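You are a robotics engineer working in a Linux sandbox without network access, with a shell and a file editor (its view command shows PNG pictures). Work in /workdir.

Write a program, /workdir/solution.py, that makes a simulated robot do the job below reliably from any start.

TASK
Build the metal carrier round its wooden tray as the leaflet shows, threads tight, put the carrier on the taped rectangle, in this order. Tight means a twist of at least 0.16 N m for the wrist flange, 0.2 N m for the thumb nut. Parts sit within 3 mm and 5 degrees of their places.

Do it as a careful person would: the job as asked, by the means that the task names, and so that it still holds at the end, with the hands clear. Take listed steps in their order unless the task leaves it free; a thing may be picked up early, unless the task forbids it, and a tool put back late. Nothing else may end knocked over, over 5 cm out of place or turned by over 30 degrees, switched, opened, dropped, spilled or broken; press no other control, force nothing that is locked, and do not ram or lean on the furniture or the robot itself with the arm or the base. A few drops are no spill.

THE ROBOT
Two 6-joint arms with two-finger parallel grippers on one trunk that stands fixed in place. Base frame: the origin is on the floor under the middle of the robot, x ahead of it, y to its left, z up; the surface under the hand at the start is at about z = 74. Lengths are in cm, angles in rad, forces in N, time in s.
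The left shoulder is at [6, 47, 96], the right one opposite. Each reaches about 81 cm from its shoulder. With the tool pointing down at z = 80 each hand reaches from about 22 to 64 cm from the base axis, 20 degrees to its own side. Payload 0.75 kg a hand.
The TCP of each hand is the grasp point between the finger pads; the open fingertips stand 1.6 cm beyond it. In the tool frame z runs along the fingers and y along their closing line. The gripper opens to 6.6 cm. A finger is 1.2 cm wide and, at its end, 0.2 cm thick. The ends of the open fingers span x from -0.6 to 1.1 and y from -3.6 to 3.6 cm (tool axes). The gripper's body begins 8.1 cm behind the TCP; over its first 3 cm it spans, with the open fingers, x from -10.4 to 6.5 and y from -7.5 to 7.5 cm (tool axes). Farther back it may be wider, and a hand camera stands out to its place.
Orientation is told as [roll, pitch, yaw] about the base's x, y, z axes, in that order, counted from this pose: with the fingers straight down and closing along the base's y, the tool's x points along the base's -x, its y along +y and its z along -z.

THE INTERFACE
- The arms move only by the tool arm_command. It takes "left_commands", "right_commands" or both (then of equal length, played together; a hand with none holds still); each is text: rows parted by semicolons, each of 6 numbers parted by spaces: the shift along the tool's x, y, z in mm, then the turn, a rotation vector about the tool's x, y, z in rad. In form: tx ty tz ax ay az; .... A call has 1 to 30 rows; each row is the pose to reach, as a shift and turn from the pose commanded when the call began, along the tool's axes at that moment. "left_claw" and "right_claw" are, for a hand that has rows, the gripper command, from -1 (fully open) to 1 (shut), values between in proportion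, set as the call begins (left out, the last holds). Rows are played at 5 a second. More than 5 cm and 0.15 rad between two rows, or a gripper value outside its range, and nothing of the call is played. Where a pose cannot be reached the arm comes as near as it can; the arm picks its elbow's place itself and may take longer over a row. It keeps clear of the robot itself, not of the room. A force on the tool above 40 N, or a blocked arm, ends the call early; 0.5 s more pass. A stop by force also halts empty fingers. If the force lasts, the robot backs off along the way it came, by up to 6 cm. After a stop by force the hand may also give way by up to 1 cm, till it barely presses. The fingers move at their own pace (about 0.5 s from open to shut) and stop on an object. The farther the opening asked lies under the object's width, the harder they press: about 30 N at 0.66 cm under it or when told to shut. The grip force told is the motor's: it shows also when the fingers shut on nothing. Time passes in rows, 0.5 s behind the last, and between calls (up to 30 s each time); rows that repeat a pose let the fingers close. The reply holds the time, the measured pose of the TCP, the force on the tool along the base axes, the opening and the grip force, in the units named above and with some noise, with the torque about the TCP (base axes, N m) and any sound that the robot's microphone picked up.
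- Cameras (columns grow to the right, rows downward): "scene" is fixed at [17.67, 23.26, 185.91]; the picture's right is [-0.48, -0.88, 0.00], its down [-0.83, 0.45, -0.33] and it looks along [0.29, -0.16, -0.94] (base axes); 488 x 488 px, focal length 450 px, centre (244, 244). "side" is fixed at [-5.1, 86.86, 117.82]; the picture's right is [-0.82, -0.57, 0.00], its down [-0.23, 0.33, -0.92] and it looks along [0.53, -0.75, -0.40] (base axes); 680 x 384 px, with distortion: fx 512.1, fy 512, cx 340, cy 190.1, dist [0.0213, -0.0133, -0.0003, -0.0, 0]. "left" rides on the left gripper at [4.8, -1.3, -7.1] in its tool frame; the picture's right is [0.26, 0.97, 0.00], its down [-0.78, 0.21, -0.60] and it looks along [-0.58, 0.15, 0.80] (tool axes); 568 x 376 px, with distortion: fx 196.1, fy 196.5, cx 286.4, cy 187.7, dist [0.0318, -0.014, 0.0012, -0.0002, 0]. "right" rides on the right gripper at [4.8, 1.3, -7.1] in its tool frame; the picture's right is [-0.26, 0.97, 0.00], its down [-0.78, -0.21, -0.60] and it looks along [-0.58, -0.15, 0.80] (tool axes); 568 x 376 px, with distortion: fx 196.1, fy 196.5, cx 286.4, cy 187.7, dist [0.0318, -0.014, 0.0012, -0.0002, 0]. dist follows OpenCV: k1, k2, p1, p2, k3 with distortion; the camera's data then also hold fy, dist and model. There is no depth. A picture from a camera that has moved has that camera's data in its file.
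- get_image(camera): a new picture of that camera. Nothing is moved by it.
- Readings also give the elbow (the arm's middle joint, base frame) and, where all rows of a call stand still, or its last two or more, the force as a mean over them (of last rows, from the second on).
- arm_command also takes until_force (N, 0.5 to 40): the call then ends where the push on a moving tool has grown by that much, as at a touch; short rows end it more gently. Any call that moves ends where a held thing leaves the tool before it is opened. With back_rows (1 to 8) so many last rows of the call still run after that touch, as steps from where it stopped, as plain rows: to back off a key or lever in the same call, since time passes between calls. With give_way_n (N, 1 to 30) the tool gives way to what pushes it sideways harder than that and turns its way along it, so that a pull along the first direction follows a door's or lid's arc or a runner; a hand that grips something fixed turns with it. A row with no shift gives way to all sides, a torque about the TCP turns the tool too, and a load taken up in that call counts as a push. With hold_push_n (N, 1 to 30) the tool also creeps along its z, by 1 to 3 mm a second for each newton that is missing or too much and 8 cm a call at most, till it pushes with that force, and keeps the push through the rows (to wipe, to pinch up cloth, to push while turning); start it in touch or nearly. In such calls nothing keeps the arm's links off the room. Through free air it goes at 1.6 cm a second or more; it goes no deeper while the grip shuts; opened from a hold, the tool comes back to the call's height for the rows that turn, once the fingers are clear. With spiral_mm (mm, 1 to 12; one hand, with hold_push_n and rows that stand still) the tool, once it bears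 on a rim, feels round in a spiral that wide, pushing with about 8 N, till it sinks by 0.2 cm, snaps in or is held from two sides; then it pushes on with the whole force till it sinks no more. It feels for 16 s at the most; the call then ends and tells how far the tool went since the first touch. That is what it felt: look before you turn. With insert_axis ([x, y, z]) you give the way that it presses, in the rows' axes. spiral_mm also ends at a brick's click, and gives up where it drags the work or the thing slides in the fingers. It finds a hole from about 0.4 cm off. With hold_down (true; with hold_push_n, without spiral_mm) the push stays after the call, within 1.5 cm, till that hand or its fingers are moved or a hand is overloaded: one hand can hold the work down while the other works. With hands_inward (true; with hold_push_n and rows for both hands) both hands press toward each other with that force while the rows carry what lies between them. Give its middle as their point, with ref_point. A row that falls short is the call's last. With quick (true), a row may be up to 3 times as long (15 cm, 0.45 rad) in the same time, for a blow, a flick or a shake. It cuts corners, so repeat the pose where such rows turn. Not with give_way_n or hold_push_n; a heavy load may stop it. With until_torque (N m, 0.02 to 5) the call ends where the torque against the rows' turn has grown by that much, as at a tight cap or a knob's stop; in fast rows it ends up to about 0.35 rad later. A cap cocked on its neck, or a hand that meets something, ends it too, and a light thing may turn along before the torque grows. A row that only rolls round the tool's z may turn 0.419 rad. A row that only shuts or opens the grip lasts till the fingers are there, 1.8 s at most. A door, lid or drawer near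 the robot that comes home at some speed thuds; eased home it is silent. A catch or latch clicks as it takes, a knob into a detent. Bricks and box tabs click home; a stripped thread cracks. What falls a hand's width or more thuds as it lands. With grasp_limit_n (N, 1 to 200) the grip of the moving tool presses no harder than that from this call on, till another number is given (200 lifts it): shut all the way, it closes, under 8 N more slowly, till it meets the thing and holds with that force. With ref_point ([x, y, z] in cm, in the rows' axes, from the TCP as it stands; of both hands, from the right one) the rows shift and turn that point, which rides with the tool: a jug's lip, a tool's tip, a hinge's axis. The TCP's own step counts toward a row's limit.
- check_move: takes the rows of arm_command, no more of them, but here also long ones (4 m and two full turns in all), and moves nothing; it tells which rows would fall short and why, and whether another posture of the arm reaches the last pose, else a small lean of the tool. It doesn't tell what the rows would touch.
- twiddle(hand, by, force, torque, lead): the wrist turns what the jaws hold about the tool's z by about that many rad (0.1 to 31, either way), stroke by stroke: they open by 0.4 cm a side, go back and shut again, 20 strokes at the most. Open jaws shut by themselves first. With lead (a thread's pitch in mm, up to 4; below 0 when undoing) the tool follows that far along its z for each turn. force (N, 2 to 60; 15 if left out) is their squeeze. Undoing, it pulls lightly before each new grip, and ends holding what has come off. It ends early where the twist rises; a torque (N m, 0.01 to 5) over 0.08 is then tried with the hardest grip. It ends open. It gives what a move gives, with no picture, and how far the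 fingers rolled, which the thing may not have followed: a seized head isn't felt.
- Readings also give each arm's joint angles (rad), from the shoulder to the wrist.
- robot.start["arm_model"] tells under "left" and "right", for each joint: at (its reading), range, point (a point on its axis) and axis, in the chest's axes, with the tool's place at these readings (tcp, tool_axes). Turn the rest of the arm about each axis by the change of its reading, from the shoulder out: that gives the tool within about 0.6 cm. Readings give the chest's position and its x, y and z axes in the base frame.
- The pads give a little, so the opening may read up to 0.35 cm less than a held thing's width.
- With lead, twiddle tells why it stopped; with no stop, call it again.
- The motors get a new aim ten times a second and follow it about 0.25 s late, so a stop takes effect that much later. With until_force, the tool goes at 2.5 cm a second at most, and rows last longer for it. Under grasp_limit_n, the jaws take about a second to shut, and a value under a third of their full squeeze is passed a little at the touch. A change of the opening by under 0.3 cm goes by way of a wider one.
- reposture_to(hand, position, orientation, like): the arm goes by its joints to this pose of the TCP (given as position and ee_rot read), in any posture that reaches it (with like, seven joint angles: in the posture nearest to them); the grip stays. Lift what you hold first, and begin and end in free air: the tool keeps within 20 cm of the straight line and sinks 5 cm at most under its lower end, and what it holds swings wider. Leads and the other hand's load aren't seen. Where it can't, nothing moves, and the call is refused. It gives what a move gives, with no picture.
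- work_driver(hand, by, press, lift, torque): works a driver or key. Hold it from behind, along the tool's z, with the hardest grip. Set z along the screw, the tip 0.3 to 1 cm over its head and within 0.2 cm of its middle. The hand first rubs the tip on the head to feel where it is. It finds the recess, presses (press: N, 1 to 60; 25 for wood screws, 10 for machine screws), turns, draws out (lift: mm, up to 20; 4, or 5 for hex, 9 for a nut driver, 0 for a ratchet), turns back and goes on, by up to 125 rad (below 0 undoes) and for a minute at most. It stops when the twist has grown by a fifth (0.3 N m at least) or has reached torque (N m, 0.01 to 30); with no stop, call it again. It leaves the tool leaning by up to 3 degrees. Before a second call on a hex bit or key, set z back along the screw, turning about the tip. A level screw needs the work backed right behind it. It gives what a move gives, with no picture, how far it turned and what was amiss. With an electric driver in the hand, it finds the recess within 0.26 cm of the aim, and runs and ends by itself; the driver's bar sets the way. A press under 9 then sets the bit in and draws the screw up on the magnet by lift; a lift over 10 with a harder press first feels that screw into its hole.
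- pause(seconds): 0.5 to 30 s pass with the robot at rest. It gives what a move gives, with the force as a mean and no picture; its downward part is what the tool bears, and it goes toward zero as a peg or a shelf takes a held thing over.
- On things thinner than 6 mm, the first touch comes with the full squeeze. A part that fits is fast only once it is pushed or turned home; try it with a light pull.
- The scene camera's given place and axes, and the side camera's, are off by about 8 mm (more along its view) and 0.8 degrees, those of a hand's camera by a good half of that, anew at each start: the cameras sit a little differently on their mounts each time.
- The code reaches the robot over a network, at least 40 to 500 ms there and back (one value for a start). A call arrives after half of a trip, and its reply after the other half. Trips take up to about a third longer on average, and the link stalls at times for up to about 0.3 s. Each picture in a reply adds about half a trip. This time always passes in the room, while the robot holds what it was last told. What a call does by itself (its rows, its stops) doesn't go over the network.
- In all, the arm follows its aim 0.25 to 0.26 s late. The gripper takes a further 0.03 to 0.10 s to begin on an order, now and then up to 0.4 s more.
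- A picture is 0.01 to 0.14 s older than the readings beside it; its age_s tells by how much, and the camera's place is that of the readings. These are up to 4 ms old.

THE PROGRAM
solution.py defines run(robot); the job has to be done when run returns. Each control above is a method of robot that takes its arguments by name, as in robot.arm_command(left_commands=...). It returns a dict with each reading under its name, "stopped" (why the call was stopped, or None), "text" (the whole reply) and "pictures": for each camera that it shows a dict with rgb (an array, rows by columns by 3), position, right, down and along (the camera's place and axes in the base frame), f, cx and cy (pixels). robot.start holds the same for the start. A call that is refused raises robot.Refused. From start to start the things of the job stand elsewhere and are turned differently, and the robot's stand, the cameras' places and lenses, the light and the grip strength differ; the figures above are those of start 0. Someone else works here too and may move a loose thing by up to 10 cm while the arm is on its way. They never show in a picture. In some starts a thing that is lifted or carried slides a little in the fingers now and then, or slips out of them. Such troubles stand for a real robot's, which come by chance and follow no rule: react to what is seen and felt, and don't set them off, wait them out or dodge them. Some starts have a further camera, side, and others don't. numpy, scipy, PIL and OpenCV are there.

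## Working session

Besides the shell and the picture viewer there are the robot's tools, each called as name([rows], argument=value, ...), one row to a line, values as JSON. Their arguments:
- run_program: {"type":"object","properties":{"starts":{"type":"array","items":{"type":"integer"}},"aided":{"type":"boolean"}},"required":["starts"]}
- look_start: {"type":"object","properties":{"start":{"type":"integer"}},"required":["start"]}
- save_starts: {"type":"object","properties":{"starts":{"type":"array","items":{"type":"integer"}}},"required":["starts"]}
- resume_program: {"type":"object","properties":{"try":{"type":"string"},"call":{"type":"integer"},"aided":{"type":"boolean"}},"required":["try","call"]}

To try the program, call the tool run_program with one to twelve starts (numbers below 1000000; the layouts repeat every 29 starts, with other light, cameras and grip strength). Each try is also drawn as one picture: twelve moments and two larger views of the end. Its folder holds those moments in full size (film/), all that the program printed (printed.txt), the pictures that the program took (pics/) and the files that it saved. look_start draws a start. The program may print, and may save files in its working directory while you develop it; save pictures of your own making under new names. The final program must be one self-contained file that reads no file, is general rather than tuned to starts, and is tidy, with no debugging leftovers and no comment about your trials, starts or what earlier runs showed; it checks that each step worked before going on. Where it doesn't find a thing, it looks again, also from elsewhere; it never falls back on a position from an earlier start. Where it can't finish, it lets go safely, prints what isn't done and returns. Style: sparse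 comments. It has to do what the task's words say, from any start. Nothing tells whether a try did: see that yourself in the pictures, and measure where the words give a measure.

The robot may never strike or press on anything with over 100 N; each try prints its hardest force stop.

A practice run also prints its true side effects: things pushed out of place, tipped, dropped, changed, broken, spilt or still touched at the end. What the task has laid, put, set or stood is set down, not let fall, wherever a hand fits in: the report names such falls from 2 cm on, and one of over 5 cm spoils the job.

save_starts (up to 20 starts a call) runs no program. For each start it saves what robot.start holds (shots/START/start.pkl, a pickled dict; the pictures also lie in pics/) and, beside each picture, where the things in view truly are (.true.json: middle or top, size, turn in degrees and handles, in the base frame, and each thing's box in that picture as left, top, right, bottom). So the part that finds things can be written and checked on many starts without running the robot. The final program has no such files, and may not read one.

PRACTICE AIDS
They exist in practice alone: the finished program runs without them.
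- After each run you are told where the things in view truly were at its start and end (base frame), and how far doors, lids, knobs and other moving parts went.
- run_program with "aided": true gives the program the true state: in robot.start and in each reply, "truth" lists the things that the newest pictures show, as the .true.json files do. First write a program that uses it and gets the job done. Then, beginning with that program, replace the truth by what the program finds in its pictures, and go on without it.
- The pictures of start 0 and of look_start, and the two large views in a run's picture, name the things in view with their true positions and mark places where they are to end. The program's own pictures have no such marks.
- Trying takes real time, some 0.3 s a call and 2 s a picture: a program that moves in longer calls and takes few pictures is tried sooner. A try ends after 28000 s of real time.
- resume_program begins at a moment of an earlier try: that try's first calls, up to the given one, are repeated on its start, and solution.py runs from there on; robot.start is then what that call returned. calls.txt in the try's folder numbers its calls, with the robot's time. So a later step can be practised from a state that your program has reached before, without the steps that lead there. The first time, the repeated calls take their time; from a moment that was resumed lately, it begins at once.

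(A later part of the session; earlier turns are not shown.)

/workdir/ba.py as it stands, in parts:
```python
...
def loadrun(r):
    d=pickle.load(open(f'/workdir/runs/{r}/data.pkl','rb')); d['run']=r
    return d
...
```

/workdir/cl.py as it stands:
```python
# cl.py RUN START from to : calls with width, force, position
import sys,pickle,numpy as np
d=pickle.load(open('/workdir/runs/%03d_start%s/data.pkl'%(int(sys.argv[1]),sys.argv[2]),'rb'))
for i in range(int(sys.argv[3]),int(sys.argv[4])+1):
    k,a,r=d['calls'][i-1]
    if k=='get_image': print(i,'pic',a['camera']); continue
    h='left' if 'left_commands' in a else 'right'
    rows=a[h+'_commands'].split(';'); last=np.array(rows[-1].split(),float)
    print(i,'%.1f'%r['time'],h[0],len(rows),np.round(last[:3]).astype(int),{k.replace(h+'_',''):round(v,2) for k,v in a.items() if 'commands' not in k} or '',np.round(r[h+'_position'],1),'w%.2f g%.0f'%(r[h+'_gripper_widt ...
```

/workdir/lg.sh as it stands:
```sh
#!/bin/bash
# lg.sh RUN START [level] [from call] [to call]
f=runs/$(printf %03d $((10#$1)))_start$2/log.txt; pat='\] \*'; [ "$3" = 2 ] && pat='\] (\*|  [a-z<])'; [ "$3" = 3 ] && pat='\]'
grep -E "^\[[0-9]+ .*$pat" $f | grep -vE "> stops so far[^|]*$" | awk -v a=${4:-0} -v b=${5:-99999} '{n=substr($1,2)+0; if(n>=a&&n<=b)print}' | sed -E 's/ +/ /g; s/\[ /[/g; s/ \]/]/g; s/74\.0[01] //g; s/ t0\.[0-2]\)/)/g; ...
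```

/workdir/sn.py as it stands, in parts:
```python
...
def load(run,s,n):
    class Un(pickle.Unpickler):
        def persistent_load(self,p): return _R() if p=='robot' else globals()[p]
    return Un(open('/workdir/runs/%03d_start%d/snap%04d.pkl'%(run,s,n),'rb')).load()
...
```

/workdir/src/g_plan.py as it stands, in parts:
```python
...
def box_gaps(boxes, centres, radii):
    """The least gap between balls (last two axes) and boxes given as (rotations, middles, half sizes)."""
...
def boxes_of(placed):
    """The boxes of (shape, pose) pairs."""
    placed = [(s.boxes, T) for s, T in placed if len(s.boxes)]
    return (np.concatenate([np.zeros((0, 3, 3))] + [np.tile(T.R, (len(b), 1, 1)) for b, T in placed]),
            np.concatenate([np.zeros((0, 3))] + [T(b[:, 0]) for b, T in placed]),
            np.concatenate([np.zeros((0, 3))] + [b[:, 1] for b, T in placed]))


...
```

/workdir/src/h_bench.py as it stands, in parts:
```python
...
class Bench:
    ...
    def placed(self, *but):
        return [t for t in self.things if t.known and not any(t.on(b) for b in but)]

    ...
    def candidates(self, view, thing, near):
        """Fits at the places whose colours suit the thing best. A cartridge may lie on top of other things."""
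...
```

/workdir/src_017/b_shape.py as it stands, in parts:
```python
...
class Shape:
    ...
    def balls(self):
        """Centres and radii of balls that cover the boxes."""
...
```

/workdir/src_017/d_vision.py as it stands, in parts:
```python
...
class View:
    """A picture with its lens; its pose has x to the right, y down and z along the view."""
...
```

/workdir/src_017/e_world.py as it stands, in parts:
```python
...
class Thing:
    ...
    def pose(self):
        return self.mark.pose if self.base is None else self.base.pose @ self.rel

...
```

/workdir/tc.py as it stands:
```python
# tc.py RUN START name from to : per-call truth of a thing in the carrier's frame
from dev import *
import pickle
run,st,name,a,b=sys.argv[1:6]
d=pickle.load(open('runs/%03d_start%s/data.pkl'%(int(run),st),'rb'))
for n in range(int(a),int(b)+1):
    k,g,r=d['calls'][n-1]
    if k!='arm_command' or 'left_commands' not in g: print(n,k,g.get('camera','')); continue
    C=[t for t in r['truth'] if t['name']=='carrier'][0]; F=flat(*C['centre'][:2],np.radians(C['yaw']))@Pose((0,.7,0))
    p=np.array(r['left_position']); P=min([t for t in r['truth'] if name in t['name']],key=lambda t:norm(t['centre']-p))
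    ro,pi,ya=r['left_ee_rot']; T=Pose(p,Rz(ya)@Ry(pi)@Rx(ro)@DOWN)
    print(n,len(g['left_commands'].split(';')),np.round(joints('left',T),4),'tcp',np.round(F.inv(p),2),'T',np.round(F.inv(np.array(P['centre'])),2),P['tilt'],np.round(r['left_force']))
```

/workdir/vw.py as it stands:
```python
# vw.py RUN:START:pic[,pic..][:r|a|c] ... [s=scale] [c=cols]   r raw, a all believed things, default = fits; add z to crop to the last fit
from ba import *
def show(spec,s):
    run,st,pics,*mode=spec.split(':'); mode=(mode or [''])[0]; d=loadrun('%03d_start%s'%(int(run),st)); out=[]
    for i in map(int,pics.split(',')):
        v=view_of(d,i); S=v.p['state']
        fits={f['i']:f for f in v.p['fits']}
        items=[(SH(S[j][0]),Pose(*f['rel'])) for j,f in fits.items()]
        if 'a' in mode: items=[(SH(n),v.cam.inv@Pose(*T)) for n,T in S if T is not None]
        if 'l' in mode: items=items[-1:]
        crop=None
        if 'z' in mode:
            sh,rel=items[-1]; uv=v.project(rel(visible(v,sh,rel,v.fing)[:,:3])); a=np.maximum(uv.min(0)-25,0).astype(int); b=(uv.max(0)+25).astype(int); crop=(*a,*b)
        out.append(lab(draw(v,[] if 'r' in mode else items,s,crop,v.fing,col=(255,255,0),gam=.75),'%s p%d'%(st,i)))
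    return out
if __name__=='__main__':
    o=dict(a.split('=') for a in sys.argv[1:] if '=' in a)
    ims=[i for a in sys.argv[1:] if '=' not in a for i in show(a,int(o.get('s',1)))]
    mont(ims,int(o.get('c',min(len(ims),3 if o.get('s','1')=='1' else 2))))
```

```bash
cd /workdir; cat src/d_vision.py | sed -n 1,216p
```

```text
# ---------------------------------------------------------------- vision

def ramp(x, a, b):
    return np.clip((x - a) / (b - a), 0, 1)


class View:
    """A picture with its lens; its pose has x to the right, y down and z along the view."""

    def __init__(self, pic):
        self.rgb = np.asarray(pic["rgb"])
        u, _, vt = np.linalg.svd(np.c_[pic["right"], pic["down"], pic["along"]])
        self.told = self.pose = Pose(pic["position"], u @ vt)
        self.f = vec(pic["f"], pic.get("fy", pic["f"]))
        self.c = vec(pic["cx"], pic["cy"]) - 0.5
        self.dist = np.array(pic.get("dist", np.zeros(5)), float)
        self.size = vec(*self.rgb.shape[1::-1])
        self.smooth = cv2.GaussianBlur(self.rgb.astype(np.float32), (0, 0), 0.7)
        r, g, b = cv2.split(self.smooth)
        total = r + g + b + 40
        self.feat = cv2.merge([np.sqrt(total / 3) / 5, 4 * (2 * g - r - b) / total, 2.5 * (r - b) / total])
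        self.maps = {}

    def project(self, P):
        x, y = (P[..., i] / np.maximum(P[..., 2], 0.5) for i in (0, 1))
        k1, k2, p1, p2, _ = self.dist
        r2 = np.minimum(x * x + y * y, 3.5)
        k = 1 + k1 * r2 + k2 * r2 * r2
        return np.stack([x * k + 2 * p1 * x * y + p2 * (r2 + 2 * x * x),
                         y * k + p1 * (r2 + 2 * y * y) + 2 * p2 * x * y], -1) * self.f + self.c

    def inside(self, uv, border=3):
        return np.all((uv > border) & (uv < self.size - 1 - border), -1)

    def pick(self, maps, layer, uv, outside):
        at = np.clip(uv + 0.5, 0, self.size - 1).astype(int)
        return np.where(self.inside(uv, 0), maps[layer, at[..., 1], at[..., 0]], outside)

    def soften(self, name, size):
        """The maps of that name, each spread over so many pixels."""
        if (name, size) not in self.maps:
            disc = cv2.getStructuringElement(cv2.MORPH_ELLIPSE, (2 * int(size / 3) + 1,) * 2)
            self.maps[name, size] = np.array([cv2.GaussianBlur(cv2.dilate(m, disc), (0, 0), 0.35 * size)
                                              for m in getattr(self, name)])
        return self.maps[name, size]

    def oriented(self):
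        """For 12 directions, how much of an edge with that normal lies at each pixel."""
        gx, gy = (cv2.Sobel(self.feat, cv2.CV_32F, i, 1 - i, ksize=3) / 8 for i in (1, 0))
        xx, xy, yy = (sum(cv2.split(m)) for m in (gx * gx, gx * gy, gy * gy))
        length = np.hypot(xx - yy, 2 * xy) + 1e-9
        power, c, s = (xx + yy) / (xx + yy + 0.05 ** 2), (xx - yy) / length / 2, xy / length
        turns = np.arange(12, dtype=np.float32) * np.float32(PI / 6)
        return [power * np.square(np.square(np.square(0.5 + c * np.cos(a) + s * np.sin(a)))) for a in turns]

    def colours(self):
        """How much each pixel has of each colour, with the table's green as the white balance."""
        r, g, b = cv2.split(self.smooth + 5)
        u, v, light = np.log(r / g), np.log(b / g), (r + g + b) / 3
        green = (u + v < -0.28) & (np.abs(u - v) < 0.36) & (g > 55)
        level = 105.0
        if green.sum() > 2000:
            u, v, level = u - np.median(u[green]) - 0.25, v - np.median(v[green]) - 0.18, np.median(light[green])
        out = np.zeros((10,) + u.shape, np.float32)
        out[TAPE] = ramp(-v, 0.4, 0.65) * ramp(u, 0.24, 0.14)
        fringe = ramp(-v, 0.15, 0.25) * ramp(u + 0.4 * v, -0.18, -0.26)
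        out[DARK] = ramp(light / level, 0.8, 0.55)
        out[GROUND] = np.maximum(ramp(np.hypot(u + 0.25, v + 0.18), 0.19, 0.09), np.maximum(out[TAPE], fringe))
        out[RED] = ramp(u, 0.3, 0.55) * ramp(v, -0.5, -0.3)
        out[WARM] = ramp(u - v, 0.15, 0.4) * ramp(u, -0.04, 0.1) * (1 - out[RED])
        out[BLUE] = ramp(v - u, 0.2, 0.5)
        out[GREY] = ramp(np.hypot(u, v), 0.26, 0.14) * ramp(light / level, 0.5, 0.7)
        out[WHITE] = out[GREY] * ramp(light / level, 1.1, 1.4)
        out[BRASS] = np.max([out[WARM], out[TAPE], 0.8 * ramp(u, -0.16, -0.06) * ramp(light / level, 1.1, 1.4)], 0)
        out[OTHER] = 1 - out[GROUND]
        return out


def unhidden(view, pts, others):
    """Which points of the camera's frame are in the picture with nothing before them."""
    seen = (pts[:, 2] > 2) & view.inside(view.project(pts))
    for shape, rel, margin in others:
        back = rel.inv
        seen[seen] = ~shape.hides(back.p, back(pts[seen]), margin)
    return seen


def visible(view, shape, rel, others, px=4.0):
    """Place, direction and weight of the edge points that show of a shape at pose rel in the camera's frame."""
    step = 0.1 * 1.5 ** round(np.log(max(px * max(norm(rel.p), 9) / view.f[0], 0.1) / 0.1) / np.log(1.5))
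    E = shape.edges(rel.inv.p, round(step, 3))
    return E[unhidden(view, rel(E[:, :3]), [*others, (shape, rel, -0.02)])]


def normals(view, E, rel):
    P = rel(E[:, :3])
    uv = view.project(P)
    t = (view.project(P + 0.01 * E[:, 3:6] @ rel.R.T) - uv) / 0.01
    w = E[:, 6] * np.minimum(norm(t, axis=1) * P[:, 2] / view.f[0], 1)
    t = unit(t)
    return P, uv, np.c_[-t[:, 1], t[:, 0]], w


def slopes(view, P, n, origin):
    """How far each point moves along its normal in the picture as its body is nudged."""
    uv = view.project(P)
    g = np.stack([np.sum((view.project(P + 0.01 * e) - uv) * n, 1) / 0.01 for e in I3], 1)
    return np.c_[g, np.cross(P - origin, g)]


def matches(view, E, rel, sigma):
    """Soft matches to the picture's edges: residuals in pixels, weights, slopes, and the share matched."""
    P, uv, n, w = normals(view, E, rel)
    reach = int(2.5 * sigma + 2)
    s = np.arange(-reach, reach + 0.01, 0.5)
    at = uv[:, None, None] + s[:, None, None] * n[:, None, None] + vec(-1.5, 0, 1.5)[:, None] * (n[:, ::-1] * (1, -1))[:, None, None]
    at = at.reshape(len(E), -1, 2).astype(np.float32)
    F = cv2.remap(view.feat, at, None, cv2.INTER_LINEAR, borderMode=cv2.BORDER_REPLICATE)
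    F = F.reshape(len(E), len(s), 3, 3).mean(2)
    g = norm(F[:, 2:] - F[:, :-2], axis=2)
    a, b, c = g[:, :-2], g[:, 1:-1], g[:, 2:]
    peak = (b >= a) & (b > c)
    off = s[2:-2] + 0.25 * np.where(peak, (a - c) / np.minimum(a - 2 * b + c, -1e-9), 0)
    p = peak * b ** 2 / (b ** 2 + 0.05 ** 2) * (0.5 + np.minimum(b, 0.4) / 0.8) * np.exp(-0.5 * (off / sigma) ** 2)
    total = p.sum(1)
    share = w @ np.minimum(p.max(1) / 0.5, 1) / (w.sum() + 1e-9)
    return (p * off).sum(1) / (total + 1e-9), w * total / (total + 0.12), slopes(view, P, n, rel.p), share


def tint(view, spots, rels, maps=None):
    """How well the colours of the picture suit the spots, for each of the poses."""
    if not len(spots):
        return np.full(rels.p.shape[:-1], 0.5)
    maps = view.colours if maps is None else maps
    return view.pick(maps, spots[:, 3].astype(int), view.project(rels(spots[:, :3])), 0.4) @ spots[:, 4] / spots[:, 4].sum()


def peaks(points, scores, apart, count):
    """Indices of the best scores that lie apart from each other."""
    out, scores = [], scores.copy()
    while len(out) < count and scores.max() > -np.inf:
        out.append(scores.argmax())
        scores[np.abs(points - points[out[-1]]).max(1) < apart] = -np.inf
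    return out


def rough_poses(view, E, spots, rel, root):
    """Searches the poses that root allows, from coarse to fine; gives the best few, in units of root."""
    E = E[::1 + len(E) // 140]
    P, _, n, w = normals(view, E, rel)
    J = slopes(view, P, n, rel.p) @ root
    power, axes = np.linalg.eigh(2 * J.T @ (J * w[:, None]) / w.sum())
    scale = np.sqrt(np.maximum(power, 1e-6))
    layer = np.round(np.arctan2(n[:, 1], n[:, 0]) * 12 / PI).astype(int) % 12
    kept, reach = np.zeros((1, 6)), 2.6 * scale
    for size, count in ((12, 14), (6, 8), (3, 3)):
        steps = np.floor(reach / size + 0.4)
        if size > 3 and len(kept) * np.prod(2 * np.floor(2 * reach / size + 0.4) + 1) < 5000:
            continue
        stride = size * max(1.0, (len(kept) * np.prod(2 * steps + 1) / 12000) ** 0.3)
        near = grid(*(stride * np.arange(-k, k + 1) for k in np.floor(reach / stride + 0.4)))
        tried = (kept[:, None] + near).reshape(-1, 6)
        Z = (tried / scale) @ axes.T
        rels = rel.nudged(Z @ root.T)
        score = view.pick(view.soften("oriented", size), layer, view.project(rels(E[:, :3])), 0.2) @ w / w.sum()
        score += 0.4 * tint(view, spots, rels) - 0.006 * (Z * Z).sum(1)
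        kept, reach = tried[peaks(tried, score, 1.5 * size, count)], np.minimum(reach, 0.6 * stride)
    return (kept / scale) @ axes.T


class Fit:
    """The pose of a shape in the camera's frame, fitted to the picture from a guess with a covariance."""

    def __init__(self, view, shape, guess, cov, others=()):
        self.rel, self.share, self.tint, self.seen, self.part, self.score = guess, 0.0, 0.0, 0.0, 0.0, -1.0
        E = visible(view, shape, guess, others, 5.0)
        if E[:, 6].sum() < 3:
            return
        root = np.linalg.cholesky(cov)
        spots = shape.spots[unhidden(view, guess(shape.spots[:, :3]), others)]
        tries = [self.refine(view, shape, guess, root, z, others, spots, (2.5, 2, 1.5))
                 for z in rough_poses(view, E, spots, guess, root)]
        z = max(tries, key=lambda t: t[0])[1]
        self.score, z = self.refine(view, shape, guess, root, z, others, spots, (1.2, 1, 1))
        self.off = norm(z)
        E = shape.edges(self.rel.inv.p, 0.506)
        E = E[~shape.hides(self.rel.inv.p, E[:, :3], -0.02)]
        self.length = 0.5 * E[unhidden(view, self.rel(E[:, :3]), others), 6].sum()
        self.part = 2 * self.length / (E[:, 6].sum() + 1e-9)

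    def refine(self, view, shape, guess, root, z, others, spots, sigmas):
        self.rel = guess.nudged(root @ z)
        E = visible(view, shape, self.rel, others, 3.5)
        self.seen = E[:, 6].sum()
        if self.seen < 3:
            return -1.0, z
        for sigma in sigmas:
            r, w, J, self.share = matches(view, E, self.rel, sigma)
            w = w * 0.6 / sigma ** 2
            self.info, self.pull = J.T @ (J * w[:, None]), J.T @ (w * r)
            self.at = self.rel
            z = z + np.linalg.solve(root.T @ self.info @ root + np.eye(6), root.T @ self.pull - z)
            self.rel = guess.nudged(root @ z)
        self.tint = float(tint(view, spots, self.rel))
        return self.share + 0.4 * self.tint - 0.006 * z @ z, z

    def verdict(self):
        """The pose by the picture alone, and its weight."""
        rel = self.at.nudged(np.linalg.solve(self.info + spread(0.5, 0.5, 0.5, 8, 8, 8), self.pull))
        noise = lever(rel.p) @ spread(*[0.03] * 3, *[0.0012] * 3) @ lever(rel.p).T
        noise += spread(0.02, 0.02, 0.003 * norm(rel.p), *[0.003] * 3)
        return rel, np.linalg.solve(np.eye(6) + self.info @ noise, self.info)
```

```bash
cd /workdir; cat > q1.py <<'E'
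from sn import *
from ba import loadrun, view_of
B=load(18,44,370); d=loadrun('018_start44')
def mkview(B,d,i):
    p=dict(d['pics'][i]); p['rgb']=cv2.imdecode(p['rgb'],1); v=View(p); v.eye=B.scene if p['cam']=='scene' else next(a for a in B.arms if a.name==p['cam']); v.q=p['q']
    if p['cam']!='scene': v.eye.width=p['width']
    return v
t=[t for t in B.cartridges if t.base is None][0]
for i in (117,118,119):
    v=mkview(B,d,i)
    f0=B.fit
    allf=[]
    def f(*a,**k):
        r=f0(*a,**k); allf.append(r); return r
    B.fit=f
    c=B.candidates(v,t,None)
    B.fit=f0
    taken = boxes_of((x.shape, x.pose) for x in B.placed(t))
    for r in allf: print(i,np.round(r.pose.p,1),round(np.degrees(r.pose.yaw)),'sh%.2f ti%.2f part%.2f'%(r.share,r.tint,r.part), r in c, np.round(box_gaps(taken, r.pose(t.shape.balls()[:, :3]), 0),2))
print([ (x.name,np.round(x.pose.p,1)) for x in (B.pad,B.carrier)], t.last)
E
python q1.py; grep -n "def cartridge_shape" -A22 src/c_parts.py; cat src/e_world.py | sed -n 1,90p
```

```text
117 [37.4 15.7 76.1] 6 sh0.88 ti1.00 part0.33 True 0.95
117 [38.1 14.9 76.1] -155 sh0.78 ti0.84 part0.12 False -0.48
117 [38.5 16.1 76.1] 166 sh0.61 ti0.99 part0.11 False -0.09
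117 [37.5 15.3 76.3] 0 sh0.80 ti1.00 part0.37 True 0.92
117 [42.7 10.5 79.3] 99 sh0.62 ti1.00 part0.52 True 2.53
117 [43.6 13.6 77.9] -82 sh0.55 ti1.00 part0.70 True 1.08
117 [43.9 10.4 77.3] -79 sh0.66 ti1.00 part0.47 True 0.38
117 [38.4  9.9 78.1] -21 sh0.48 ti1.00 part0.63 True 1.28
117 [37.6 11.8 78. ] 171 sh0.76 ti0.96 part0.37 True 1.12
117 [41.3 12.8 78.1] -56 sh0.59 ti1.00 part0.37 True 1.04
118 [38.5 16.4 76.2] 168 sh0.58 ti1.00 part0.09 False -0.04
118 [38.4 12.3 78.2] 100 sh0.00 ti0.00 part0.00 True 1.23
118 [38.4 18.8 76.3] -6 sh0.48 ti0.50 part0.33 False -0.01
118 [43.1 13.1 78.2] 98 sh0.79 ti1.00 part0.08 True 1.27
118 [40.5 13.  78.2] -60 sh0.00 ti0.00 part0.00 True 1.35
118 [43.6 10.2 77.2] -88 sh0.82 ti1.00 part0.07 True 0.36
118 [39.8 13.  78.2] -110 sh0.00 ti0.00 part0.00 True 1.28
118 [39.6 15.2 76.2] -10 sh0.43 ti1.00 part0.13 True 0.08
118 [41.2  9.5 77.2] -50 sh0.00 ti0.00 part0.00 True 0.33
118 [39.1 11.9 78.4] 144 sh0.51 ti1.00 part0.13 True 1.52
119 [37.8 13.5 76.2] -167 sh0.69 ti0.91 part0.54 False -0.45
119 [37.2 13.9 76.3] 4 sh0.81 ti0.99 part0.44 True 0.06
119 [40.3  7.6 78.6] -77 sh0.45 ti1.00 part0.40 True 1.61
119 [38.2 13.1 78.2] -174 sh0.69 ti1.00 part0.49 True 1.34
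119 [38.4  8.2 78.3] 9 sh0.82 ti1.00 part0.38 True 1.52
119 [40.4  9.4 78.3] 90 sh0.41 ti1.00 part0.57 True 1.33
119 [40.  13.2 78.2] -50 sh0.53 ti1.00 part0.30 True 1.37
119 [37.3 15.8 76. ] 0 sh0.53 ti1.00 part0.84 True 0.89
119 [40.7 10.4 78.3] -113 sh0.39 ti0.99 part0.61 True 1.11
119 [37.7  9.  78.2] -170 sh0.61 ti1.00 part0.34 True 1.44
[('pad', array([40.6, 29.7, 74.1])), ('carrier', array([38.1,  9.3, 74. ]))] [37.537 16.026 79.87 ]
55:def cartridge_shape():
56-    S = Shape()
57-    S.cone((-6.8, 0, 0), (-6.68, 0, 0), 1.0, ends=(1.5, 0.5))
58-    S.cone((-6.25, 0, 0), (0.72, 0, 0), 1.04, 0.93, ends=(1, 0))
59-    S.cone((0.72, 0, 0), (1.6, 0, 0), 0.93, 0.7)
60-    S.cone((1.6, 0, 0), (3.04, 0, 0), 0.7, ends=(0, 1.5))
61-    S.cone((3.04, 0, 0), (4.3, 0, 0), 0.65, 0.6)
62-    S.cone((4.3, 0, 0), (5.5, 0, 0), 0.6, 0.47)
63-    S.cone((5.5, 0, 0), (6.8, 0, 0), 0.47, 0.05, w=2)
64-    S.bulk((-6.8, 2), (-1, 1), (-1, 1))
65-    S.bulk((2, 6.8), (-0.6, 0.6), (-0.6, 0.6))
66-    S.paint(grid((-6, -4, -2, 0, 2, 4, 5), (-0.45, 0.45), [0.3]), WARM)
67-    return S
68-
69-
70-def pad_shape(x=7.22, y=8.5, z=1.02, floor=0.3, rib=0.54):
71-    S = Shape()
72-    S.block((-x, x), (-y, y), (0, floor))
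73-    S.bulk((-x, x), (-y, y), (0, floor))
74-    for middle in PITCH * np.arange(-2.5, 3):
75-        S.block((-x, x), np.clip((middle - rib, middle + rib), -y, y), (floor, z), 0.6)
76-    S.paint(grid((-5.5, 0, 5.5), PITCH * np.arange(-1.5, 2), [z]), DARK, 1)
77-    S.paint(grid((-6, -2, 2, 6), (-7.5, -3.4, 0, 3.4, 7.5), [z]), OTHER, 1)


# ---------------------------------------------------------------- things and cameras

class Mark:
    """Where a thing stands on the table, for as long as nothing moves it."""
    LOOSE = spread(3, 3, 0.01, 0.001, 0.001, 0.3)

    def __init__(self, pose, shift=0.3, turn=0.03):
        self.first = self.pose = flat(*pose.p[:2], pose.yaw)
        self.cov = spread(shift, shift, 0.01, 0.001, 0.001, turn)


class Thing:
    """A part. It stands on the table at its mark, or rides on its base (a hand or another thing) at rel.

    Home is where it ought to ride, and play the covariance of rel about that. A round part may also lie on its side,
    at that tilt, or upside down.
    """

    def __init__(self, name, shape, period, weight, side):
        self.name, self.shape, self.period, self.weight = name, shape, period, weight
        self.upright, self.tilt, self.side = shape, 0.0, side
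        self.base = self.rel = self.home = self.mark = self.play = self.last = self.origin = None
        self.radius = norm(np.abs(shape.boxes).sum(1), axis=1).max() if len(shape.boxes) else 0.0

    @property
    def stack(self):
        """The things that it rides on, from the bottom up, and itself."""
        return (self.base.stack if isinstance(self.base, Thing) else []) + [self]

    @property
    def known(self):
        return bool(self.stack[0].mark or self.stack[0].base)

    @property
    def pose(self):
        return self.mark.pose if self.base is None else self.base.pose @ self.rel

    def put(self, pose):
        if self.base is None:
            self.mark.pose = pose
        else:
            self.rel = self.base.pose.inv @ pose

    def stand(self, pose, shift=0.3, turn=0.03):
        self.base, self.mark = None, Mark(pose, shift, turn)

    def ride(self, base, rel, play):
        self.base, self.rel, self.home, self.play, self.mark = base, rel, rel, play, None

    def tip(self, tilt):
        if self.side:
            self.tilt, self.shape, self.period = tilt, tipped(self.upright, tilt)[1], 2 * PI * (0 < tilt < PI)

    def lose(self):
        self.last = self.pose.p
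        self.base = self.mark = None

    def on(self, other):
        return other in self.stack or self.stack[0].base is other


class Eye:
    """The scene camera, with what is known of its errors: x[6:] nudges it."""
    DOUBT = vec(*[1e-3] * 6, 1.0, 1.0, 1.8, 0.012, 0.012, 0.012)

    def __init__(self, name, mount):
        self.name, self.mount, self.x, self.cov = name, mount, np.zeros(12), spread(*self.DOUBT)

    def angles_of(self, view):
        return np.zeros(6)

    def camera(self, q):
        """The camera's pose, and how each error nudges it."""
        return self.mount.nudged(self.x[6:]), np.c_[np.zeros((6, 6)), np.eye(6)]


class Sighting:
    """What one picture says of a mark, or of the fingers where there is none."""

    def __init__(self, view, mark, fit):
        self.eye, self.q, self.mark, self.share = view.eye, view.q, mark, fit.share
        self.rel, self.weight = fit.verdict()

    def terms(self):
        """The miss, and its slopes by the eye's errors and by the mark's pose."""
        cam, J = self.eye.camera(self.q)
        if self.mark is None:
            pose, J[:, :6] = chain(self.eye.name, self.q + self.eye.x[:6])[0], 0
```

```bash
cd /workdir; W=190 ./lg.sh 18 62 2 262 520 | grep -v "hunt.*NO" | head -70
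```

```text
[262 457s p80] lower True calls 3 [0.10 0.22 -0.02|0.5 -0.3 0.0] w0.33 F[-1. 1. 7.] T[-8.07 -0.04 7.9] y0 t0
[264 457s p82] sight plate [0.02 0.02 0.03|-0.1 -0.1 0.1] w0.33 F[-1. 1. 7.] T[-8.07 -0.04 7.9] y0 t0
[269 462s p84] * installed plate [-0.01 -0.06 0.08|0.0 1.4 -0.2] T[-8.07 -0.04 7.9] y0 t0
[269 462s p84] * take left plate (65.05 44.13 75.00 y11.5) lean30 skew-6 cost7.5
[280 489s p85] <arm_command> stopped in row 11 (left hand): the held thing left the tool; the commanded pose is now the measured one
[281 491s p85] * TROUBLE the plate has slipped out check_hold<glance<take<fetch<install<persist
[296 510s p92] hunt 91 left plate ('(40.90 15.36 74.53 y-86.2 t1.5)', 'tilt0.0', 'sh1.00') {}
[300 514s p94] * take left plate (41.12 15.62 73.33 y-85.9 t9.9) lean0 skew0 cost0.6
[304 524s p95] * TROUBLE the plate has to be taken another way come_to<grasp<take<fetch<install<persist
[304 524s p95] * take left plate (41.88 15.81 72.31 y-87.3 t9.9) lean-15 skew0 cost1.2
[307 533s p96] * TROUBLE the plate is not where it should be measure<come_to<grasp<take<fetch<install<persist
[311 538s p98] * take left plate (40.72 15.00 71.45 y-87.1 t5.0) lean15 skew0 cost0.7
[323 559s p101] * TROUBLE the fingers miss the plate grasp<take<fetch<install<persist
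[378 662s p125] hunt 124 left plate ('(41.96 14.48 74.22 y-87.6 t5.0)', 'tilt0.0', 'sh0.95') {}
[382 666s p127] * take left plate (42.26 15.42 69.21 y-85.0 t9.1) lean0 skew0 cost0.6
[387 677s p129] * TROUBLE the plate has to be taken another way come_to<grasp<take<fetch<install<persist
[388 679s p129] * take left plate (42.69 15.13 68.65 y-85.4 t5.5) lean15 skew0 cost0.7
[391 687s p130] * TROUBLE the plate has to be taken another way come_to<grasp<take<fetch<install<persist
[391 687s p130] * take left plate (42.62 15.34 66.93 y-86.2 t3.5) lean15 skew0 cost0.8
[401 708s p131] * TROUBLE the fingers miss the plate grasp<take<fetch<install<persist
```

```bash
cd /workdir; python vw.py 18:62:84,85,86,87,88,91:r s=1 c=2; python cl.py 18 62 269 284 | cut -c1-220; python tc.py 18 62 plate 269 300 | cut -c1-200 | head -30
```

```text
269 pic left
270 464.3 l 3 [-1  1 10] {'claw': 0.33} [42.2 30.9 92.5] w2.15 g0 [-4  2 -1]  
271 470.9 r 30 [-564   36 -520]  [ 50.5 -53.6  99.5] w6.60 g0 [12 -2  0]  
272 473.9 r 12 [  23 -314  -44]  [ 22.3 -67.7  96.8] w6.60 g0 [ 7 -7  0]  
273 477.8 l 16 [-231  128  -59]  [63.8 46.8 92.8] w2.15 g0 [-20  -4  -2]  
274 pic left
275 479.3 l 3 [-6  3 13]  [64.  46.8 91.8] w2.15 g0 [5 1 6]  
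276 481.1 l 6 [-11  -1  18]  [64.2 46.8 89.5] w2.15 g0 [2 2 5]  
277 482.1 l 2 [  9  -4 -14]  [64.3 46.8 89.6] w2.15 g0 [-13  -3  -4]  
278 483.1 l 2 [-1  2  2]  [64.2 46.8 89.6] w2.15 g0 [0 0 1]  
279 485.3 l 8 [-1 -1  0] {'grasp_limit_n': 13, 'claw': 1.0} [64.3 46.8 89.6] w0.36 g14 [17  3  4]  
280 488.9 l 11 [ 28  -5 -48]  [64.3 47.  94. ] w0.00 g18 [3 1 1] stopped in row 11 (left hand): the held thing left the tool; the comma 
281 490.6 l 5 [ 11  -3 -19] {'grasp_limit_n': 200, 'claw': 1.0} [64.4 47.  94.5] w0.00 g18 [13  2 -2]  
282 491.8 l 3 [ 1 -1 -1] {'claw': 0.58} [64.5 47.  94.5] w1.42 g0 [ 4  2 -3]  
283 493.8 l 7 [-15   2 -32]  [63.5 49.9 97.1] w1.42 g0 [20  2  2]  
284 pic left
269 get_image left
270 3 [0.359 0.36  1.557 0.116 1.469 0.476] tcp [-8.24  2.52 18.53] T [-8.07 -0.04  7.9 ] 0 [-4.  2. -1.]
271 arm_command 
272 arm_command 
273 16 [-0.172  0.786  0.886  0.539  1.403  1.566] tcp [-22.51  25.11  18.79] T [-20.1   25.77   8.5 ] 0 [-20.  -4.  -2.]
274 get_image left
275 3 [-0.172  0.796  0.901  0.544  1.377  1.556] tcp [-22.52  25.31  17.81] T [-20.1   25.77   8.5 ] 0 [5. 1. 6.]
276 6 [-0.172  0.825  0.926  0.547  1.332  1.529] tcp [-22.57  25.51  15.48] T [-20.1   25.77   8.5 ] 0 [2. 2. 5.]
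277 2 [-0.172  0.826  0.919  0.549  1.334  1.529] tcp [-22.56  25.61  15.61] T [-20.1   25.77   8.5 ] 0 [-13.  -3.  -4.]
278 2 [-0.172  0.827  0.917  0.55   1.34   1.53 ] tcp [-22.51  25.52  15.63] T [-20.1   25.77   8.5 ] 0 [ 0. -0.  1.]
279 8 [-0.173  0.826  0.918  0.55   1.336  1.534] tcp [-22.57  25.6   15.65] T [-20.16  26.37   8.5 ] 3 [17.  3.  4.]
280 11 [-0.173  0.792  0.837  0.534  1.425  1.589] tcp [-22.67  25.62  19.96] T [-18.33  15.22   2.2 ] 98 [3. 1. 1.]
281 5 [-0.172  0.792  0.82   0.533  1.432  1.59 ] tcp [-22.67  25.79  20.47] T [-18.33  15.22   2.2 ] 98 [13.  2. -2.]
282 3 [-0.173  0.789  0.822  0.533  1.429  1.586] tcp [-22.69  25.83  20.54] T [-18.33  15.22   2.2 ] 98 [ 4.  2. -3.]
283 7 [-0.077  0.49   1.234  0.095  0.976  2.132] tcp [-25.62  25.09  23.12] T [-18.33  15.22   2.2 ] 98 [20.  2.  2.]
284 get_image left
285 5 [-0.013  0.523  1.287  0.081  1.127  2.305] tcp [-22.28  20.68  18.38] T [-18.33  15.22   2.2 ] 98 [2. 1. 4.]
286 get_image left
287 5 [-0.031  0.392  1.32  -0.017  1.018  2.4  ] tcp [-24.95  22.14  24.95] T [-18.33  15.22   2.2 ] 98 [19.  1.  2.]
288 get_image left
289 3 [-0.025  0.469  1.319  0.086  0.932  2.39 ] tcp [-22.86  23.73  21.47] T [-18.33  15.22   2.2 ] 98 [-2.  1.  3.]
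290 get_image left
291 20 [-0.109 -0.319  1.964  0.01   1.515  0.065] tcp [-27.59  -6.71  30.16] T [-8.07 -0.04  7.9 ] 0 [10. -0.  2.]
292 get_image scene
293 3 [-0.106 -0.489  2.108  0.017  1.541  0.068] tcp [-27.2  -11.75  29.89] T [-8.07 -0.04  7.9 ] 0 [9. 2. 3.]
294 get_image scene
295 15 [0.525 0.288 1.47  0.487 1.134 1.286] tcp [ 7.7   3.36 26.2 ] T [-8.07 -0.04  7.9 ] 0 [-12.   8.  -2.]
296 get_image left
297 6 [0.604 0.288 1.485 0.152 1.2   1.727] tcp [ 4.75  2.48 23.55] T [-8.07 -0.04  7.9 ] 0 [ 3. -1.  3.]
298 get_image left
```

View /workdir/v/a.png

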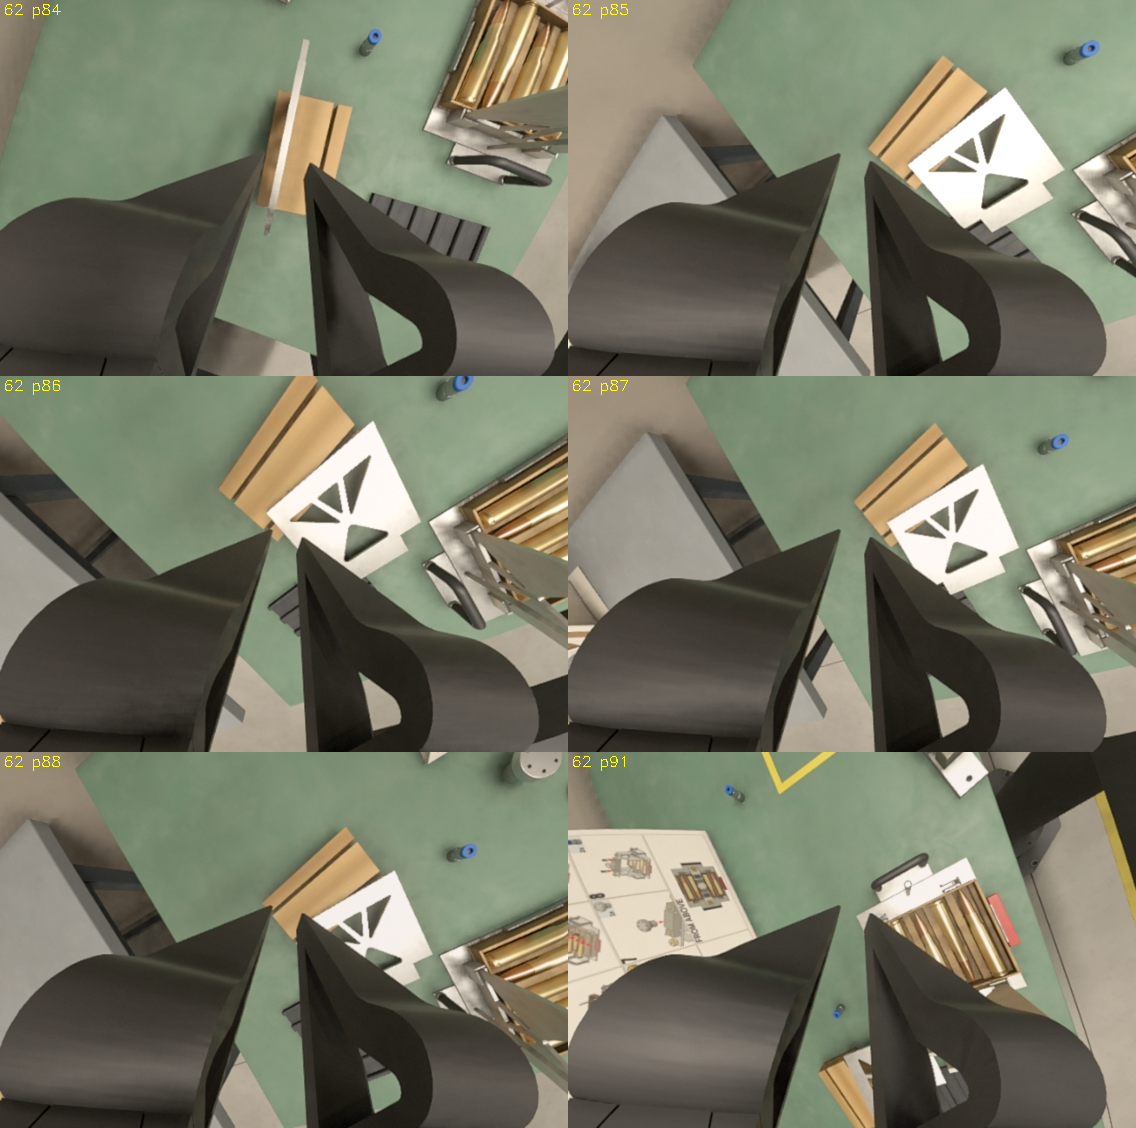

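```bash
cd /workdir; ls runs | sed 's/_start.*//' | uniq -c | tr '\n' ' '; echo; for f in runs/0{09,10,11,12,13,14,15,16,17,18}_start*/log.txt; do n=$(grep -ac "\* take " $f); s=$(grep -a "TROUBLE.*slipped" $f | sed -E 's/.*the ([a-z]+) has slipped out check_hold<([a-z_]+<[a-z_]+).*/\1:\2/' | tr '\n' ' '); echo "$(echo $f | sed 's/runs.//; s/.log.txt//; s/_start/:/') n=$n $s"; done | grep ":.*:" 
```

```text
      1 003       1 004       2 005       4 006       4 007       6 008       8 009       1 010       1 011       1 012       1 013      12 014      12 015      12 016      12 017      12 018 
009:10 n=9 cartridge:take<fetch 
009:23 n=9 tray:go<travel 
014:12 n=4 cartridge:take<fetch 
014:14 n=8 plate:go<travel 
014:16 n=6 cartridge:go<travel 
014:4 n=9 plate:take<fetch 
014:6 n=8 cartridge:sight<align 
015:10 n=18 flange:go<travel 
015:12 n=22 cartridge:take<fetch nut:take<fetch 
015:16 n=6 cartridge:go<travel 
015:20 n=20 flange:go<travel 
016:0 n=4 nut:step<persist flange:step<persist coupler:step<persist 
016:1 n=2 flange:step<persist 
016:10 n=2 flange:step<persist 
016:11 n=2 coupler:step<persist nut:step<persist 
016:2 n=3 nut:step<persist 
016:3 n=2 flange:step<persist 
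016:4 n=1 flange:step<persist 
016:5 n=8 coupler:step<persist nut:step<persist flange:step<persist 
016:6 n=4 nut:step<persist flange:step<persist coupler:step<persist 
016:7 n=1 flange:step<persist 
016:8 n=7 coupler:step<persist nut:step<persist flange:step<persist 
016:9 n=6 nut:step<persist coupler:step<persist 
017:17 n=23 head:go<travel 
017:21 n=23 tray:glance<take 
017:22 n=21 cartridge:glance<take 
017:32 n=24 nut:go<travel nut:go<travel 
018:44 n=25 cartridge:go<travel 
018:60 n=22 flange:glance<take 
018:62 n=15 plate:glance<take 
018:63 n=23 nut:glance<take cartridge:glance<take 
```

```bash
cd /workdir; grep -n "def plate_shape" -A28 src/c_parts.py; grep -n "def rack_shape" -A14 src/c_parts.py
```

```text
82:def plate_shape(x=0.2, y=6.6, z=15.0, shoulder=12.36, tab=4.0, a=3.48, az=11.58, bz=7.0, sill=2.17, c=1.45, cz=5.8,
83-                d=2.1, e=5.57, f=0.5, fz=6.7):
84-    S = Shape()
85-    for ys, zs in (((-y, y), (0, shoulder)), ((-tab, tab), (shoulder, z))):
86-        S.block((-x, x), ys, zs, 0)
87-        S.bulk((-x, x), ys, zs)
88-    half = [(y, 0), (y, shoulder), (tab, shoulder), (tab, z)]
89-    outline = half + [(-u, v) for u, v in half[::-1]]
90-    holes = [[(-a, az), (a, az), (0, bz)], [(-c, sill), (c, sill), (0, cz)]]
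91-    holes += [[(s * d, sill), (s * e, sill), (s * f, fz)] for s in SIDES]
92-    for s in SIDES:
93-        S.loop([(s * x, u, v) for u, v in outline])
94-        for hole in holes:
95-            S.loop([(s * x, u, v) for u, v in hole], 0.5, s * EX)
96-    for u, v in outline:
97-        S.line((-x, u, v), (x, u, v), 2)
98-    return S
99-
100-
101-def rack_shape(x=4.5, y=7.03, z=2.7, board=0.9, slot=2.5, gap=0.25):
102-    S = Shape()
103-    S.block((-x, x), (-y, y), (0, board))
104-    S.bulk((-x, x), (-y, y), (0, z))
105-    for xs in ((-x, -slot - gap), (gap - slot, slot - gap), (slot + gap, x)):
106-        S.block(xs, (-y, y), (board, z))
107-    S.paint(grid((-3.5, 0, 3.5), (-6, -2, 2, 6), [z]), WARM, 2)
108-    S.paint(np.r_[grid((-6.5, 6.5), (-5, 0, 5), [0]), grid((-3, 3), (-9, 9), [0])], GROUND, 0.7)
109-    return S
110-
101:def rack_shape(x=4.5, y=7.03, z=2.7, board=0.9, slot=2.5, gap=0.25):
102-    S = Shape()
103-    S.block((-x, x), (-y, y), (0, board))
104-    S.bulk((-x, x), (-y, y), (0, z))
105-    for xs in ((-x, -slot - gap), (gap - slot, slot - gap), (slot + gap, x)):
106-        S.block(xs, (-y, y), (board, z))
107-    S.paint(grid((-3.5, 0, 3.5), (-6, -2, 2, 6), [z]), WARM, 2)
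108-    S.paint(np.r_[grid((-6.5, 6.5), (-5, 0, 5), [0]), grid((-3, 3), (-9, 9), [0])], GROUND, 0.7)
109-    return S
110-
111-
112-def head_shape(x=10.8, y=1.97, bar=0.68, hole=0.34, body_x=3.52, body_y=1.81, body=3.26, k0=4.49, k1=6.56, ky=1.63,
113-               kz=2.86, nut=0.71, nut_z=3.16, nipple=0.34, nipple_z=4.3, stud=0.3, stud_z=4.6):
114-    S = Shape()
115-    S.block((-x, x), (-y, y), (0, bar))
```

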